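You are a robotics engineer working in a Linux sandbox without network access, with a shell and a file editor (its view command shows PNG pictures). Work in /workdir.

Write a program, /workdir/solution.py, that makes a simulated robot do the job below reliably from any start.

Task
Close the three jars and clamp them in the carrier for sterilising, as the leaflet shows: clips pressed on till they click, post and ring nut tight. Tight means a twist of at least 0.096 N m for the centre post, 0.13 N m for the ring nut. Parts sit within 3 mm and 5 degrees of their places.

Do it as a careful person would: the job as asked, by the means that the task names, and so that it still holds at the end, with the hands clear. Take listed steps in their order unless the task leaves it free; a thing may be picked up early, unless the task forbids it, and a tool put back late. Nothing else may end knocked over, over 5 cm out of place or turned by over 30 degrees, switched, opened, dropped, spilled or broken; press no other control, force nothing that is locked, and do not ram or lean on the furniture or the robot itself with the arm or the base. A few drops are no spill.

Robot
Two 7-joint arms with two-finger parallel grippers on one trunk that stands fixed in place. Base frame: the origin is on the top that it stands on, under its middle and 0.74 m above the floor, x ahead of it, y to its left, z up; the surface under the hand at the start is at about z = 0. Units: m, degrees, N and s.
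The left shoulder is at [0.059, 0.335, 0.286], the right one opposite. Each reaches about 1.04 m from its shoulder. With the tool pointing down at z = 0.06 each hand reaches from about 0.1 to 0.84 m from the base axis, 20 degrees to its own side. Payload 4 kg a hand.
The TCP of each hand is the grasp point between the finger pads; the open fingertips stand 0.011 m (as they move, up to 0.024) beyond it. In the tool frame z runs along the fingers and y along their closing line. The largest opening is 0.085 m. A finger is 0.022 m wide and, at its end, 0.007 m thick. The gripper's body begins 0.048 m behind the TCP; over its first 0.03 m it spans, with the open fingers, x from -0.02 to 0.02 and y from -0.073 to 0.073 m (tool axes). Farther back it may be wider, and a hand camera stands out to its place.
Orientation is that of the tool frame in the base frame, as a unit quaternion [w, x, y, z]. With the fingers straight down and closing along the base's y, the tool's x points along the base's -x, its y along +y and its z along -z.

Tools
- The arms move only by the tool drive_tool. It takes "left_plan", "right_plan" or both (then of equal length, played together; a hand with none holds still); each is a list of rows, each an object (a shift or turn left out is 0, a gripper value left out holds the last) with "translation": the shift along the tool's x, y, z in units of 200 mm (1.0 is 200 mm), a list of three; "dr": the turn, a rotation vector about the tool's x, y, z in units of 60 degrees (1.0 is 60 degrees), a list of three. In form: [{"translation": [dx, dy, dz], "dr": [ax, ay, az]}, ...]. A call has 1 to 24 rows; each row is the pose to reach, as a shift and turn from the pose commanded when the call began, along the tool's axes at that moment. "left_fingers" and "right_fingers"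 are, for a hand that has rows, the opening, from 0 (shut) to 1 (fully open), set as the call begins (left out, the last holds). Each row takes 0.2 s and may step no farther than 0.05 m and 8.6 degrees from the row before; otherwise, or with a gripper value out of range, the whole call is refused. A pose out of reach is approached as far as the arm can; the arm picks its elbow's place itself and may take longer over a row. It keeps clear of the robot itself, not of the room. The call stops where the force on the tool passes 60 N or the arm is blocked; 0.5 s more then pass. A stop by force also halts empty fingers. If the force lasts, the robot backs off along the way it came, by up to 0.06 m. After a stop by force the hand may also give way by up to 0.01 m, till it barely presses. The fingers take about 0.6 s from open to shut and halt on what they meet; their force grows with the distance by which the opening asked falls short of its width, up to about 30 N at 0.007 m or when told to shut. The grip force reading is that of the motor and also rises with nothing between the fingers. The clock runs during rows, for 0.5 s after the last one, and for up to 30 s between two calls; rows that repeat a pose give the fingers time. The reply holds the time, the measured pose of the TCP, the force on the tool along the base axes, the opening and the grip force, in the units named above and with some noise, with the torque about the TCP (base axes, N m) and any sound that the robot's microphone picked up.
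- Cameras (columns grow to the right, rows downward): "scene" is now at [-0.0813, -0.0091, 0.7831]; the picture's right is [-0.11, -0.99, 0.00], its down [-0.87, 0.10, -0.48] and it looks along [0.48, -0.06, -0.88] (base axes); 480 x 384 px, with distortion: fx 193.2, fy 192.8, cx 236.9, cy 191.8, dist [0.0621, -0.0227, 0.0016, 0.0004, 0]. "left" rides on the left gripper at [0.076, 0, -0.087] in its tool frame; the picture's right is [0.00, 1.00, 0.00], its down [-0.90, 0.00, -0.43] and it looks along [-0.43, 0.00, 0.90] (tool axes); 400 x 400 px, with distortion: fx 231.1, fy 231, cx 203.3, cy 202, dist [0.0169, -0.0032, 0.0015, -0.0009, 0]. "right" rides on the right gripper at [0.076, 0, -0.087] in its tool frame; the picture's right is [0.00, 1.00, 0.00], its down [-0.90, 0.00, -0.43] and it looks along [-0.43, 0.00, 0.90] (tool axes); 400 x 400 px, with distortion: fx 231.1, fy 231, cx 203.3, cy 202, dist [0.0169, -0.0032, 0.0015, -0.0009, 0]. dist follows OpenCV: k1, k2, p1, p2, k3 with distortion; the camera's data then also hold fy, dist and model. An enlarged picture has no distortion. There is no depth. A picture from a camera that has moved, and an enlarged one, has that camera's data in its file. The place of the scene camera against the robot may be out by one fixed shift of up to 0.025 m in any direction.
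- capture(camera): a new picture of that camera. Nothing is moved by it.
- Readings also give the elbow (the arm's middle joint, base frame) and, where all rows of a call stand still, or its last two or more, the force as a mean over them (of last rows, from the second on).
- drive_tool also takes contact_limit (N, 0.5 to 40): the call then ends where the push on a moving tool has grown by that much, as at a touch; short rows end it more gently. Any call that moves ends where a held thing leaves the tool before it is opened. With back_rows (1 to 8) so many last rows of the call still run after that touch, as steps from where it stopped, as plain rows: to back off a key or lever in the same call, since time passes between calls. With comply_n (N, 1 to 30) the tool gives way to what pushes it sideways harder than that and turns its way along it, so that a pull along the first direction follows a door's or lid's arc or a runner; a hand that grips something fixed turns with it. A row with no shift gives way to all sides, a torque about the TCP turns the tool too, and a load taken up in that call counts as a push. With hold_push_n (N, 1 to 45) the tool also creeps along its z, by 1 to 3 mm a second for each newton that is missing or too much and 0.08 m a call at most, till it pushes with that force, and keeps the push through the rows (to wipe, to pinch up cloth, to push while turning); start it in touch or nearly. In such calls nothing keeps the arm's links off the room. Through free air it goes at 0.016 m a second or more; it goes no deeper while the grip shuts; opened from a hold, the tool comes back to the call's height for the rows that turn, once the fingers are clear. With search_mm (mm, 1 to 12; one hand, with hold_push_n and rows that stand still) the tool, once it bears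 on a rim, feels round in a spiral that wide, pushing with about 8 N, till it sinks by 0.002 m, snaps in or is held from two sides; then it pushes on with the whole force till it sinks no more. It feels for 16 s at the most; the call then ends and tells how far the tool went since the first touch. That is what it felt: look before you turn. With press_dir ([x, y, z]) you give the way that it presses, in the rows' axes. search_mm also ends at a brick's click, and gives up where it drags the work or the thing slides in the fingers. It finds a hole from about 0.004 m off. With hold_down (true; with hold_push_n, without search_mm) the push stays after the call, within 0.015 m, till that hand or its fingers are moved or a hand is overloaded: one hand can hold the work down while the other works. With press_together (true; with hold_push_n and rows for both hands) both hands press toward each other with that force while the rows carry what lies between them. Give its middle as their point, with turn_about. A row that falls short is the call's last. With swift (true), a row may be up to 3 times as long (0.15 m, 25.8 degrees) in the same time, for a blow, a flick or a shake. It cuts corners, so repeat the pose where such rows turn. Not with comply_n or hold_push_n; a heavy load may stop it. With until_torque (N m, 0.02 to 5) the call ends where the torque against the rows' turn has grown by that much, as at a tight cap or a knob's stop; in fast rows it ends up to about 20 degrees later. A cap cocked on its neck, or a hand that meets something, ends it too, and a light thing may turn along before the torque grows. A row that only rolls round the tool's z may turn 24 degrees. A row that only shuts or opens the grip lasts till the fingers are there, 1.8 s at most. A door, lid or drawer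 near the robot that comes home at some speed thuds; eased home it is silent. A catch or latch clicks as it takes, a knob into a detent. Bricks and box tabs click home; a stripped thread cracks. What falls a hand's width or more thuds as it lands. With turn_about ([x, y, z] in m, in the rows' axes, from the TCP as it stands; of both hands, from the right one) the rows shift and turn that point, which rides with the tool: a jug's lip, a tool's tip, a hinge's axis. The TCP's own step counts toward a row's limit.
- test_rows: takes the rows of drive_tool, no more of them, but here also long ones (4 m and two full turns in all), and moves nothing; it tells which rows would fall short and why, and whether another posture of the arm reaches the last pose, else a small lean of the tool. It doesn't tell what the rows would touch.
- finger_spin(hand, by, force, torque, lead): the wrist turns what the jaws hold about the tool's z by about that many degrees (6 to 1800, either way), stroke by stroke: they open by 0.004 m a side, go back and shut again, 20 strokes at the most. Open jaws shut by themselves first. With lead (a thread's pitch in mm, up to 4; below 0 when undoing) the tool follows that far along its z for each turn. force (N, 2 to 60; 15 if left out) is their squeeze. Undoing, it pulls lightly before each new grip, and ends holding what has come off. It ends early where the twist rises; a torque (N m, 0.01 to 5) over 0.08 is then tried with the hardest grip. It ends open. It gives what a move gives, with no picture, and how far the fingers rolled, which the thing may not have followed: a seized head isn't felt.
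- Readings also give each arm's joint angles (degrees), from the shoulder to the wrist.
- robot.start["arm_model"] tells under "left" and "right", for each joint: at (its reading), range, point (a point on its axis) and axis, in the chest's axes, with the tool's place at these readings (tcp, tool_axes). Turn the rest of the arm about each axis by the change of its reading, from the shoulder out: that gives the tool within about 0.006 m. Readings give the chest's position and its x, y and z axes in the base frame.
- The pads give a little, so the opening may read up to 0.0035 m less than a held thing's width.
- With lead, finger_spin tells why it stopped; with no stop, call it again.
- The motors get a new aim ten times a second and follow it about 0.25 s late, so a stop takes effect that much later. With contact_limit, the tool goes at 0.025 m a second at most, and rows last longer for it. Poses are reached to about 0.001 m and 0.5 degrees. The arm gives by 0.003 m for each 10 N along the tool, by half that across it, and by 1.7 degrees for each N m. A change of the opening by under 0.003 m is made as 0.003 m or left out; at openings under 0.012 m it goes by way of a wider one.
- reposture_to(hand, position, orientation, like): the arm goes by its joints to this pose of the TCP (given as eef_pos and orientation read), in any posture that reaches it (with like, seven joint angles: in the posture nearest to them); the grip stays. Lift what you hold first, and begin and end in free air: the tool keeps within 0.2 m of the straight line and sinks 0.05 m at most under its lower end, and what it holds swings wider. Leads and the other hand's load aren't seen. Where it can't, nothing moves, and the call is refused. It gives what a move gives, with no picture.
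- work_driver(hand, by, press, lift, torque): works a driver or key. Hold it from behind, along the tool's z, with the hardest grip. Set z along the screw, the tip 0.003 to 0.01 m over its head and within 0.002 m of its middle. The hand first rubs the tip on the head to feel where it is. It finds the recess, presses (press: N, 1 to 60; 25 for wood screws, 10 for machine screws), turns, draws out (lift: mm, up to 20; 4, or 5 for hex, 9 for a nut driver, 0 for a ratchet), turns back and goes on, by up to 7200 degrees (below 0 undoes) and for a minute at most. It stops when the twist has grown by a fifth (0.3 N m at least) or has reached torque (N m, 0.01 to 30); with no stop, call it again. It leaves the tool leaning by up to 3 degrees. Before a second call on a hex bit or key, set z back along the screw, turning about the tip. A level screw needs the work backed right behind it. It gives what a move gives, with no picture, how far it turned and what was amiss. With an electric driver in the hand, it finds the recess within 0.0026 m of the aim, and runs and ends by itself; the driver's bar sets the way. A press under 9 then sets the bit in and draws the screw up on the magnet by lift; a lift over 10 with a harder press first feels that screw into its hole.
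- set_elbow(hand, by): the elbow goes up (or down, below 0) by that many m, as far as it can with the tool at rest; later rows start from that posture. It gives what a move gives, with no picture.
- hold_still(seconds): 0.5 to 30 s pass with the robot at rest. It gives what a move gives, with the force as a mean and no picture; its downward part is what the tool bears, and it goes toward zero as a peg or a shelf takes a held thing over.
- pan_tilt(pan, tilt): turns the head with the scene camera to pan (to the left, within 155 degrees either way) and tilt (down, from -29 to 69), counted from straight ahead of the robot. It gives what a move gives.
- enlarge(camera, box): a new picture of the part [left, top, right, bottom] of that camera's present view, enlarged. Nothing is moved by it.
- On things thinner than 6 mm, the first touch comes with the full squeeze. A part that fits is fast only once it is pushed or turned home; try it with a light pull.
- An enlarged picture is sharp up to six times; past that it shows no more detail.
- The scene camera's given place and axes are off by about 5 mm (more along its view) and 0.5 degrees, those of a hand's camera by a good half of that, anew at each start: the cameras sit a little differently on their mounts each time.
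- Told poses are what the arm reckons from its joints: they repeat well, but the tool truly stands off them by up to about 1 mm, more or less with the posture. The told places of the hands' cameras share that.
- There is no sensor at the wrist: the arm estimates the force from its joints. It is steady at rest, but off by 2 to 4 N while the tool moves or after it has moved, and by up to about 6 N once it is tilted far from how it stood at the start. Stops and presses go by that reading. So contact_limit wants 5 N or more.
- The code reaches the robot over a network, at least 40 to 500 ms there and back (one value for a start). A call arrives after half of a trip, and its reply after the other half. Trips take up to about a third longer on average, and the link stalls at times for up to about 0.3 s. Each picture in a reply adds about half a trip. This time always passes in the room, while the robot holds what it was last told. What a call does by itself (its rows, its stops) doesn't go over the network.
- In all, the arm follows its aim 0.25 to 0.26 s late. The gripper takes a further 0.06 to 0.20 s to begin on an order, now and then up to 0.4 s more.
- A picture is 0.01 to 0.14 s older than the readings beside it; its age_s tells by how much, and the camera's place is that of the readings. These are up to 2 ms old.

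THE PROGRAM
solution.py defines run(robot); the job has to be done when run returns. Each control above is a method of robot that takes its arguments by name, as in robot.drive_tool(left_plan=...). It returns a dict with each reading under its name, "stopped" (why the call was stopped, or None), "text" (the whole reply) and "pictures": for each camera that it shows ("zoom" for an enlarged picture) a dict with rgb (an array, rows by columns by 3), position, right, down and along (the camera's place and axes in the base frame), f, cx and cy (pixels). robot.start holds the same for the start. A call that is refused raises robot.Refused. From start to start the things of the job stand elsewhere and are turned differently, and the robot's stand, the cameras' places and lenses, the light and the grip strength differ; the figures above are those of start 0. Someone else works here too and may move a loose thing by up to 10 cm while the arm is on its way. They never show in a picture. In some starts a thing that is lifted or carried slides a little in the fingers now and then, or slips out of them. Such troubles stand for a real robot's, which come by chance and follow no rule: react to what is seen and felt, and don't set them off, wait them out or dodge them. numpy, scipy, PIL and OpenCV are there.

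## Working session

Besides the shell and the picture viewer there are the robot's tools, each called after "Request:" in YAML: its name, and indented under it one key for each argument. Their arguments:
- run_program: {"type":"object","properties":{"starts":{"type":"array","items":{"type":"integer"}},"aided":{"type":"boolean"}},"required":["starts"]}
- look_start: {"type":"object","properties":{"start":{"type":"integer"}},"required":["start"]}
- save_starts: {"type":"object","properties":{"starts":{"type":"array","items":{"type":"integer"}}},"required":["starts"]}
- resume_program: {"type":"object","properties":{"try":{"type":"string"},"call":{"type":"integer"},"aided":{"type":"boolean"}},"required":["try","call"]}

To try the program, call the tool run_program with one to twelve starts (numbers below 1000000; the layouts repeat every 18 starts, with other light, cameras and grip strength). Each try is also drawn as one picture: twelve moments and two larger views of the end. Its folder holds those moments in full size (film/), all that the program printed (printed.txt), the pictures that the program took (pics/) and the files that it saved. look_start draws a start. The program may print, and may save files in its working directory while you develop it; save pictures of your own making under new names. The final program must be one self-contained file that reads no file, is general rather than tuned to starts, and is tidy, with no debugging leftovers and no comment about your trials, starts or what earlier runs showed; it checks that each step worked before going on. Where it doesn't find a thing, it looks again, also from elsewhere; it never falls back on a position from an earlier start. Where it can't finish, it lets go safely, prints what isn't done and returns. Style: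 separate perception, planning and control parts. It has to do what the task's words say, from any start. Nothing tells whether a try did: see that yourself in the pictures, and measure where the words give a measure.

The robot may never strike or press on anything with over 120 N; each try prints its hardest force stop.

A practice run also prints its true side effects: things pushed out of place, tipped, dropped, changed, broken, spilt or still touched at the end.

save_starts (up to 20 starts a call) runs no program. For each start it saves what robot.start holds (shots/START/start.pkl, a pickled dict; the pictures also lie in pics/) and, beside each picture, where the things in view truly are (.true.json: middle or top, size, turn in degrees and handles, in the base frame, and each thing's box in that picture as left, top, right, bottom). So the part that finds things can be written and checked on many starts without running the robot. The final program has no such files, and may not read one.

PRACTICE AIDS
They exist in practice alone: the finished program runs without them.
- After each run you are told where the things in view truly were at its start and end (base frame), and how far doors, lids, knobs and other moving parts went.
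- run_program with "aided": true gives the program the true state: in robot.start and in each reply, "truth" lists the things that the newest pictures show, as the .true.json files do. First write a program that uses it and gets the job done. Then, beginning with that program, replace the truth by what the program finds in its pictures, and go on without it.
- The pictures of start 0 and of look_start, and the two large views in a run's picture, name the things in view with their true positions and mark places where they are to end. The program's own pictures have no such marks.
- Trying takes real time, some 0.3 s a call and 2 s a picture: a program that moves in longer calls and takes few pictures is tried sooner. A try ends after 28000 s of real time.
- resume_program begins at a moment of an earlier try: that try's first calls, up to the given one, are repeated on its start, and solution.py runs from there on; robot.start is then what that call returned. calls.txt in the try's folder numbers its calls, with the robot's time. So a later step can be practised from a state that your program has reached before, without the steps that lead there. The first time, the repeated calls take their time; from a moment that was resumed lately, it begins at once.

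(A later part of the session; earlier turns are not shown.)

```bash
cd /workdir && cat src/80_job.py src/90_run.py dev/all.py dev/dbg.py tools/ed.py
```

```text
# ======================================================================================
# Control: the job
# ======================================================================================

POST_TORQUE, NUT_TORQUE = 0.18, 0.3
THREAD_PITCH, POST_THREAD, NUT_THREAD = 1.25 * MM, 5 * MM, 7.5 * MM
SEAL_PUSHES, CLIP_PUSHES = (15, 30), (15, 25, 35, 45)


class Fitter:
    """Fits a part that hangs lined up over its seat, each kind in its own way, and makes sure that it is home."""

    def __init__(self, handler):
        self.handler, self.lookout = handler, handler.lookout

    def fit(self, move):
        arm, part, seat = move.arm, move.part, move.seat
        goal = self.handler.line_up(move)
        ways = {POST: self.screw_post, SEAL: self.roll_seal, LID: self.seat_lid, CLIP: self.press_clip, NUT: self.screw_nut}
        ways.get(part.kind, self.slip_on)(arm, goal)
        self.handler.let_go(arm, move.grip.opening)
        part.pose, part.fitted = goal, True
        try:
            if part.kind is SEAL:
                self.press_seal(part)
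            if part.kind in (JAR, SEAL, HOLDER):
                self.lookout.check_seat(part)
        except Setback:
            part.fitted, part.lost = False, True
            raise
        seat.part = part

    def slip_on(self, arm, goal):
        self.handler.insert(arm, goal, 3 * MM)

    def roll_seal(self, arm, goal):
        way = way_in(SEAL, goal) @ inverse(arm.load.hold)
        arm.move(way[0], step=5 * MM)
        if arm.drive(polyline(way, step=2.5 * MM, angle=2.5), contact_limit=20)["stopped"]:
            raise Setback("the seal catches on the jar's neck")

    def press_seal(self, seal):
        """A seal clings to the neck and stays askew, so the fingertips press it down twice, crosswise."""
        if not any(max(self.handler.press(seal, grips, push) for grips in SEAL_PRESSES) < 2 * MM for push in SEAL_PUSHES):
            raise Setback("the seal does not go down")

    def seat_lid(self, arm, goal):
        if self.handler.insert(arm, goal, 5 * MM) > 1.5 * MM and self.handler.lower(arm, goal, 15) > 3 * MM:
            raise Setback("the lid does not come down on its seal")

    def press_clip(self, arm, goal):
        clicks = arm.link.clicks
        self.handler.insert(arm, goal, 6 * MM)
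        for push in CLIP_PUSHES:
            if arm.link.clicks == clicks:
                arm.stay(6, hold_push_n=push)
        if arm.link.clicks == clicks:
            raise Setback("the clip does not click")

    def start_thread(self, arm, goal, thread):
        """Sets the load on its stud, with the tool along it."""
        self.handler.insert(arm, goal, thread + 4 * MM)
        load, tool = arm.load, arm.aim
        if pitch(tool) > 1.5 or norm(load.hold[:2, 3]) > 2 * MM:
            arm.stay(1, opening=load.opening + 0.012)
            arm.move(frame(np.r_[load.part.pose[:2, 3], tool[2, 3]], tool[:3, 1], -Z), step=2 * MM, settle=1)
            arm.load = Load(load.opening, load.part, inverse(arm.tool) @ load.part.pose, load.origin)

    @staticmethod
    def tighten(stroke, thread):
        """Makes strokes, telling each how far there is still to turn, till the twist ends three in a row.

        Returns the angle, and whether that came at the thread's end.
        """
        turned, stops, full = 0, 0, 360 * thread / THREAD_PITCH
        while stops < 3 and turned < full + 720:
            angle, stopped = stroke(0 if stops else full - turned)
            turned += max(angle, 5)
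            stops = stops + 1 if stopped and angle < 10 else int(stopped)
        return turned, stops == 3 and turned > full - 540

    def screw_post(self, arm, goal):
        self.start_thread(arm, goal, POST_THREAD)
        turned, tight = self.tighten(lambda _: arm.spin(720, THREAD_PITCH, torque=POST_TORQUE), POST_THREAD)
        if not tight:
            while turned > -360 and not arm.holds(arm.load.opening):
                turned -= max(abs(arm.spin(-720, THREAD_PITCH)[0]), 90)
            arm.close_on(arm.load.opening)
            raise Setback("the post does not screw down")

    @staticmethod
    def turn_nut(arm, axis, angle, step, torque):
        """Takes a fresh hold of the nut's ring, half a turn back if the wrist needs that, and turns it by up to angle.

        Returns how far it turned, and whether the twist ended that.
        """
        way = np.sign(angle)
        if arm.kinematics.roll_room(arm.posture, way) < 100:
            arm.stay(1, opening=0.05)
            arm.wind(axis, -180 * way, 7.5)
        else:
            arm.stay(1, opening=0.016)
        if not arm.close_on(arm.load.opening):
            raise Setback("the fingers did not close on the nut's ring")
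        before, angle = arm.tool, way * np.clip(arm.kinematics.roll_room(arm.posture, way) - 15, 30, abs(angle))
        stopped = arm.wind(axis, angle, step, THREAD_PITCH, until_torque=torque)["stopped"]
        return gap(before, arm.tool)[1], bool(stopped)

    def screw_nut(self, arm, goal):
        """Runs the nut down in long strokes, and does the last half turn slowly, so that its twist is felt in time."""
        def stroke(left):
            if left > 210:
                return self.turn_nut(arm, axis, min(left - 170, 170), 7.1, 1.5 * NUT_TORQUE)
            return self.turn_nut(arm, axis, 54, 2.25, NUT_TORQUE)

        self.start_thread(arm, goal, NUT_THREAD)
        axis = arm.load.part.pose[:3, 3]
        turned, tight = self.tighten(stroke, NUT_THREAD)
        if not tight:
            while turned > -180:
                turned -= max(self.turn_nut(arm, axis, -170, 7.1, 1.0)[0], 30)
            raise Setback("the nut does not screw down")


class Job:
    """Fills the seats one after the other, and recovers from what goes wrong."""

    MOVES, DEAD_ENDS = 12, 3

    def __init__(self, robot):
        self.link = Link(robot)
        self.crew = Crew(self.link, find_board(self.link))
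        self.lookout, self.planner = Lookout(self.crew), Planner(self.crew.space)
        self.handler = Handler(self.crew, self.lookout)
        self.fitter, self.seats = Fitter(self.handler), assembly(self.lookout.carrier)

    def next_move(self, seat):
        """Plans a move; where there is none, the parts in question are marked to be measured anew."""
        self.lookout.find_again(seat.kind)
        try:
            return self.planner.next_move(seat)
        except Unreachable:
            for part in self.crew.space.loose(seat.kind):
                part.lost = True
            raise

    def make(self, move):
        try:
            self.handler.pick(move)
            if move.seat:
                self.fitter.fit(move)
            else:
                self.handler.set_down(move.arm, move.goals)
        except Setback as setback:
            print(f"Setback: {setback}.")
            self.planner.shun(move)
            self.handler.clear_hand(move.arm)

    def fill(self, seat):
        for _ in range(self.MOVES):
            self.make(persist(self.next_move, seat, tries=self.DEAD_ENDS))
            if seat.part:
                return
        raise Setback(f"the {seat.kind.name} could not be fitted")

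    def do(self):
        self.lookout.survey()
        for seat in self.seats:
            self.fill(seat)

    def wind_up(self):
        """Leaves both hands empty and out of the way."""
        for arm in self.crew.arms:
            with contextlib.suppress(Setback):
                self.handler.clear_hand(arm)
                self.crew.send_to_rest(arm)

    def undone(self):
        return [seat.kind.name for seat in self.seats if not seat.part]


def run(robot):
    try:
        job = Job(robot)
    except Setback as setback:
        print(f"Nothing is done: {setback}.")
        return
    try:
        job.do()
    except Exception as trouble:
        print(f"Giving up: {trouble}.")
    job.wind_up()
    print(f"Not fitted: {', '.join(job.undone())}." if job.undone() else "The jars are closed and clamped.")
def run(robot):
    t0=time.time()
    try:
        job=begin(robot)
        for seat in job.seats:
            if not seat.part: job.fill(seat)
        job.wind_up()
    except Exception: log(traceback.format_exc()[-500:],loud=True)
    log('END real %.0f min cpu %.0f min rss %.0f MB'%((time.time()-t0)/60,time.process_time()/60,resource.getrusage(resource.RUSAGE_SELF).ru_maxrss/1024),loud=True)
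import sys, resource, pickle, time, json, os, base64, traceback, glob
from PIL import Image, ImageDraw
np.set_printoptions(precision=1,suppress=True,linewidth=200)
KINDS={k.name:k for k in (BOARD,STICKS,CARRIER,POST,JAR,SEAL,LID,CLIP,HOLDER,NUT)}
class D:
    t0=time.time(); setbacks=0; n=0; t=0.0; truth=[]; lines=[]; fits=[]; job=None; pics=0; things={}
def log(*a,loud=False):
    s=f'[{D.n}|{D.t:.0f}s] '+' '.join(str(x) for x in a)
    with open('log.txt','a') as f: f.write(s+'\n')
    if loud: print(s)
def pp(pose):
    return '(%.1f,%.1f,%.1f|y%.1f t%.1f)'%(*(pose[:3,3]*1e3),bearing(pose[:3,0]),angle_between(pose[:3,2],Z))
def true_near(kind,point):
    c=[t for t in D.truth if t['name'].split()[-1]==kind.name or (kind is CARRIER and 'base' in t['name'])]
    if not c: return ''
    t=min(c,key=lambda t:norm(np.array(t['centre'])-point))
    return 'TRUE(%.0f,%.0f,%.0f|y%.0f t%.0f z%.0f-%.0f)'%(*(np.array(t['centre'])*1e3),t.get('yaw',0),t.get('tilt',0),*(np.array(t['foot_top_z'])*1e3))
_call=Link.call
def call(self,name,**k):
    D.n+=1; self.before=self.readings
    try: r=_call(self,name,**k)
    except Setback as e: log('!! REFUSED',str(e)[:140],loud=True); raise
    D.t=r.get('time_s',D.t)
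    if name in('drive_tool','reposture_to'):
        with open('moves.pkl','ab') as f: pickle.dump((D.n,name,k,{a:b for a,b in self.before.items() if 'joint' in a or 'eef' in a or 'orient' in a},{a:b for a,b in r.items() if 'joint' in a or 'eef' in a or 'orient' in a or a=='stopped'}),f)
    if D.t>globals().get('SIM_LIMIT',3200) or time.time()-D.t0>60*globals().get('REAL_LIMIT',110): raise Enough('out of time')
    if r.get('truth'): D.truth=r['truth']
    D.camera=k.get('camera')
    extra=[l for l in r['text'].split('\n') if l and not l.startswith(('left_','right_','chest','head','time_s')) and 'joints allow' not in l]
    side='left' if 'left_plan' in k else 'right' if 'right_plan' in k else k.get('hand')
    if side:
        opts={a.replace(side+'_',''):round(b,3) for a,b in k.items() if not a.endswith('plan') and a not in('position','orientation','like','hand')}
        log('    .',name[:5],side[0],len(k.get(side+'_plan',())),opts or '',np.array(r[side+'_eef_pos'])*1e3,'F',r[side+'_wrist_force'],'Mz',r[side+'_moment'][2],'o',r[side+'_opening'],'g',r[side+'_gripper_force'],[e[:110] for e in extra] or '')
        if r.get('stopped') and not({'contact_limit','until_torque','torque','search_mm'}&set(k)): log('!!',name,r['stopped'][:100],loud=True); log('   posture',r[side+'_joint angles'])
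    return r
Link.call=call
_pinit=Picture.__init__
def pinit(self,data,camera,tool=np.eye(4),hand=()):
    _pinit(self,data,camera,tool,hand); self.n=D.n
    os.makedirs('p',exist_ok=True)
    pickle.dump(dict(data={k:(np.asarray(v) if k=='rgb' else v) for k,v in data.items()},side=D.camera,tool=tool,mount=camera.mount,error=camera.error,cast=camera.cast,hand=[(s.half,s.pose) for s in hand],truth=D.truth),open(f'p/{D.n}.pkl','wb'))
Picture.__init__=pinit
def overlay(fit,tag,k=2):
    ims=[]
    for t in fit.traces:
        miss,w=t.match(fit.pose,0.0004)
        im=(255*(t.picture.rgb/255)**(1/1.3)).astype(np.uint8); im=cv2.resize(im,None,fx=k,fy=k,interpolation=cv2.INTER_CUBIC)
        for p,ww in zip(t.pixels,w):
            cv2.circle(im,tuple(int(round(v*16)) for v in (p+0.5)*k-0.5),int(16*1.0),(0,255,255) if ww>0.35 else (255,0,255),-1,cv2.LINE_AA,4)
        ims.append(im[:800,:800])
    if ims:
        os.makedirs('o',exist_ok=True); h=min(i.shape[0] for i in ims)
        Image.fromarray(np.concatenate([i[:h] for i in ims],1)).save(f'o/{D.n:04d}_{tag}.jpg',quality=88)
def state(job):
    parts=job.crew.space.parts
    return dict(n=D.n,board=job.crew.space.board,parts=[(p.kind.name,p.pose,p.held,p.lost,p.fitted) for p in parts],
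        seats=[parts.index(s.part) if s.part in parts else None for s in job.seats],model=job.link.robot.start['arm_model'],
        arms=[dict(aim=a.aim,error=a.camera.error,mount=a.camera.mount,cast=a.camera.cast,rest=a.rest_posture,resting=a.resting,opening=a.load.opening,hold=a.load.hold,part=parts.index(a.load.part) if a.load.part else None) for a in job.crew.arms])
_fit=Lookout.fit
def fit(self,part,pictures,ties,guess=None,**o):
    f=_fit(self,part,pictures,ties,guess,**o); tag=('held_' if part.held else '')+part.kind.name
    log('  fit',tag,'%.2f/%d c%.2f'%(f.score,f.support,clarity(f)),pp(f.pose),'d',(carry(f.pose,part.kind.middle)-carry(f.guess,part.kind.middle))*1e3,'%.1f'%gap(f.pose,f.guess)[1],true_near(part.kind,part.middle()))
    overlay(f,tag+str(len(glob.glob(f'o/{D.n:04d}_*')))); pickle.dump(dict(kind=part.kind.name,guess=f.guess,pose=f.pose,ties=ties,pics=[p.n for p in pictures],held=part.held,parts=[(p.kind.name,p.pose,p.held,p.lost,p.fitted) for p in self.space.parts if p is not part]),open(f'p/fit{D.n}_{tag}.pkl','wb'))
    return f
Lookout.fit=fit
_identify=best_fit
def best_fit(kind,point,pictures,*a,**k):
    f=_identify(kind,point,pictures,*a,**k); ok=clarity(f)
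    log('  identify',kind.name,'%.2f'%f.score,'c%.2f'%ok,pp(f.pose),'mid',carry(f.pose,kind.middle)*1e3,true_near(kind,point),[p.n for p in pictures]); overlay(f,'id_'+kind.name,1)
    return f
def traced(cls,name,say,loud=False):
    inner=getattr(cls,name)
    def outer(self,*a,**k):
        c=time.process_time()
        try: r=inner(self,*a,**k)
        except Setback as e:
            log(name,'SETBACK',e); raise
        log(name,say(self,r,*a),'cpu %.1f'%(time.process_time()-c),loud=loud); return r
    setattr(cls,name,outer)
def say_move(m): return f'{m.arm.side} {m.part.kind.name} {pp(m.part.pose)} w{m.grip.width*1e3:.0f}/{gap(m.grip.pose,m.grip.approach)[1]:.0f} pitch {pitch(m.part.pose@m.grip.approach):.0f}->{pitch(m.goals[0]@m.grip.pose):.0f} {"SEAT" if m.seat else "DOWN"} {pp(m.goals[0])} cost {m.cost:.0f}'
traced(Planner,'next_move',lambda s,r,*a:say_move(r))
traced(Lookout,'calibrate',lambda s,r,arm:f'{arm.side} {arm.camera.error[:3,3]*1e3} {turn_vector(np.eye(4),arm.camera.error).round(2).tolist()} carrier {pp(s.carrier.pose)}')
traced(Lookout,'survey',lambda s,r:f'board {pp(s.space.board)} missing {[k.name for k in STOCK if s.missing(k)]}',loud=True)
traced(Handler,'lower',lambda s,r,*a:'%.1f mm above'%(r*1e3))
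traced(Handler,'press',lambda s,r,*a:'%.1f mm above'%(r*1e3))
traced(Handler,'pick',lambda s,r,*a:'')
traced(Lookout,'follow_leads',lambda s,r,scan,places:f'{len(places)} places missing {[k.name for k in STOCK if s.missing(k)]}')
traced(Lookout,'inspect',lambda s,r,kind,place:f'{kind.name} {place*1e3} missing {s.missing(kind)}')
traced(Lookout,'find_carrier',lambda s,r,*a:pp(s.carrier.pose))
_tighten=Fitter.tighten
def tighten(stroke,thread):
    L=[]
    def s2(left): L.append(stroke(left)); return L[-1]
    r=_tighten(s2,thread); log('strokes',' '.join('%.0f%s'%(a,'!'*b) for a,b in L)); log('tighten %.0f'%r[0],' '.join('%.0f%s'%(a,'!'*b) for a,b in L if b),r[1],loud=True); return r
Fitter.tighten=staticmethod(tighten)
_seat=Lookout.check_seat
def check_seat(self,part): log('check_seat'); return _seat(self,part)
Lookout.check_seat=check_seat
_let=Handler.let_go
def let_go(arm,opening):
    part=arm.load.part; _let(arm,opening)
    if part and part.kind in(POST,LID,CLIP,NUT) and part.pose[2,3]>0.02: D.job.lookout.fit(part,[arm.shoot(part.middle(),part.kind.radius+0.01)],leeway(4,6))
Handler.let_go=staticmethod(let_go)
_jinit=Job.__init__
def jinit(self,robot): _jinit(self,robot); D.job=self
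Job.__init__=jinit
traced(Handler,'line_up',lambda s,r,*a:pp(r))
def say_hold(s,r,arm,*a):
    l=arm.load; return 'hold %s seen %s'%(pp(l.hold),pp(l.seen))
traced(Lookout,'measure_hold',say_hold)
_follow=Lookout.follow_hold
def follow(self,arm):
    l=arm.load; _follow(self,arm)
    if arm.load is not l: log('SLID',l.part.kind.name,(carry(arm.load.hold,l.part.kind.middle)-carry(l.hold,l.part.kind.middle))*1e3,turn_vector(l.hold,arm.load.hold),loud=True)
Lookout.follow_hold=follow
traced(Arm,'view',lambda s,r,*a:s.side)
class Enough(Exception): pass
_clear=Handler.clear_hand
def clear(self,arm):
    if not sys.exc_info()[0]: return _clear(self,arm)
    D.setbacks+=1; log('CLEAR HAND',traceback.format_exc().strip().split('\n')[-1][:130])
    if D.setbacks>globals().get('LIMIT',9): raise Enough()
    return _clear(self,arm)
Handler.clear_hand=clear
_fill=Job.fill
def fill(self,seat):
    r=_fill(self,seat); self.link.call('hold_still',seconds=0.5)
    pickle.dump(state(self),open(f'state{D.n}.pkl','wb')); log('DONE',seat.kind.name,seat.part and pp(seat.part.pose),seat.part and true_near(seat.kind,seat.part.middle())); return r
Job.fill=fill
def restore(robot,blob,fresh=False):
    S=pickle.loads(base64.b64decode(blob)); D.n=3 if fresh else S['n']+3
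    start=robot.start; start['arm_model']=S['model']; start.setdefault('pictures',{})
    for side in('left','right'): start['pictures'][side]=robot.capture(camera=side)['pictures'][side]
    r=robot.hold_still(seconds=0.5); start.update({k:v for k,v in r.items() if k!='pictures'})
    global find_board
    find_board=lambda link:S['board']
    job=Job(robot); space=job.crew.space; space.parts=[]
    for name,pose,*flags in S['parts']:
        p=job.lookout.carrier if name=='carrier' else Part(KINDS[name],pose)
        p.pose=pose; p.held,p.lost,p.fitted=flags; space.parts.append(p)
    for seat,i in zip(job.seats,S['seats']): seat.part=None if i is None else space.parts[i]
    for a,s in zip(job.crew.arms,S['arms']):
        a.aim,a.camera.error,a.camera.mount,a.resting=s['aim'],s['error'],s['mount'],s['resting']
        a.camera.cast,a.rest_posture=s['cast'],s['rest']
        if fresh: a.aim,a.resting,a.rest_posture=a.tool,False,a.posture; continue
        a.load=Load(s['opening'],None if s['part'] is None else space.parts[s['part']],s['hold'])
    return job
def checkpoint(job):
    job.link.call('hold_still',seconds=0.5); pickle.dump(state(job),open(f'state{D.n}.pkl','wb')); log('CHECKPOINT')
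def begin(robot):
    if 'BLOB' in globals(): return restore(robot,BLOB)
    job=Job(robot); job.lookout.survey(); checkpoint(job); return job
def sub(p,*pairs):
    s=open(p).read()
    for a,b in zip(pairs[::2],pairs[1::2]):
        assert a in s,(p,a); s=s.replace(a,b)
    open(p,'w').write(s)
def between(p,a,b,new):
    s=open(p).read(); i=s.index(a); j=s.index(b,i+1) if b else len(s); open(p,'w').write(s[:i]+new+s[j:])
```

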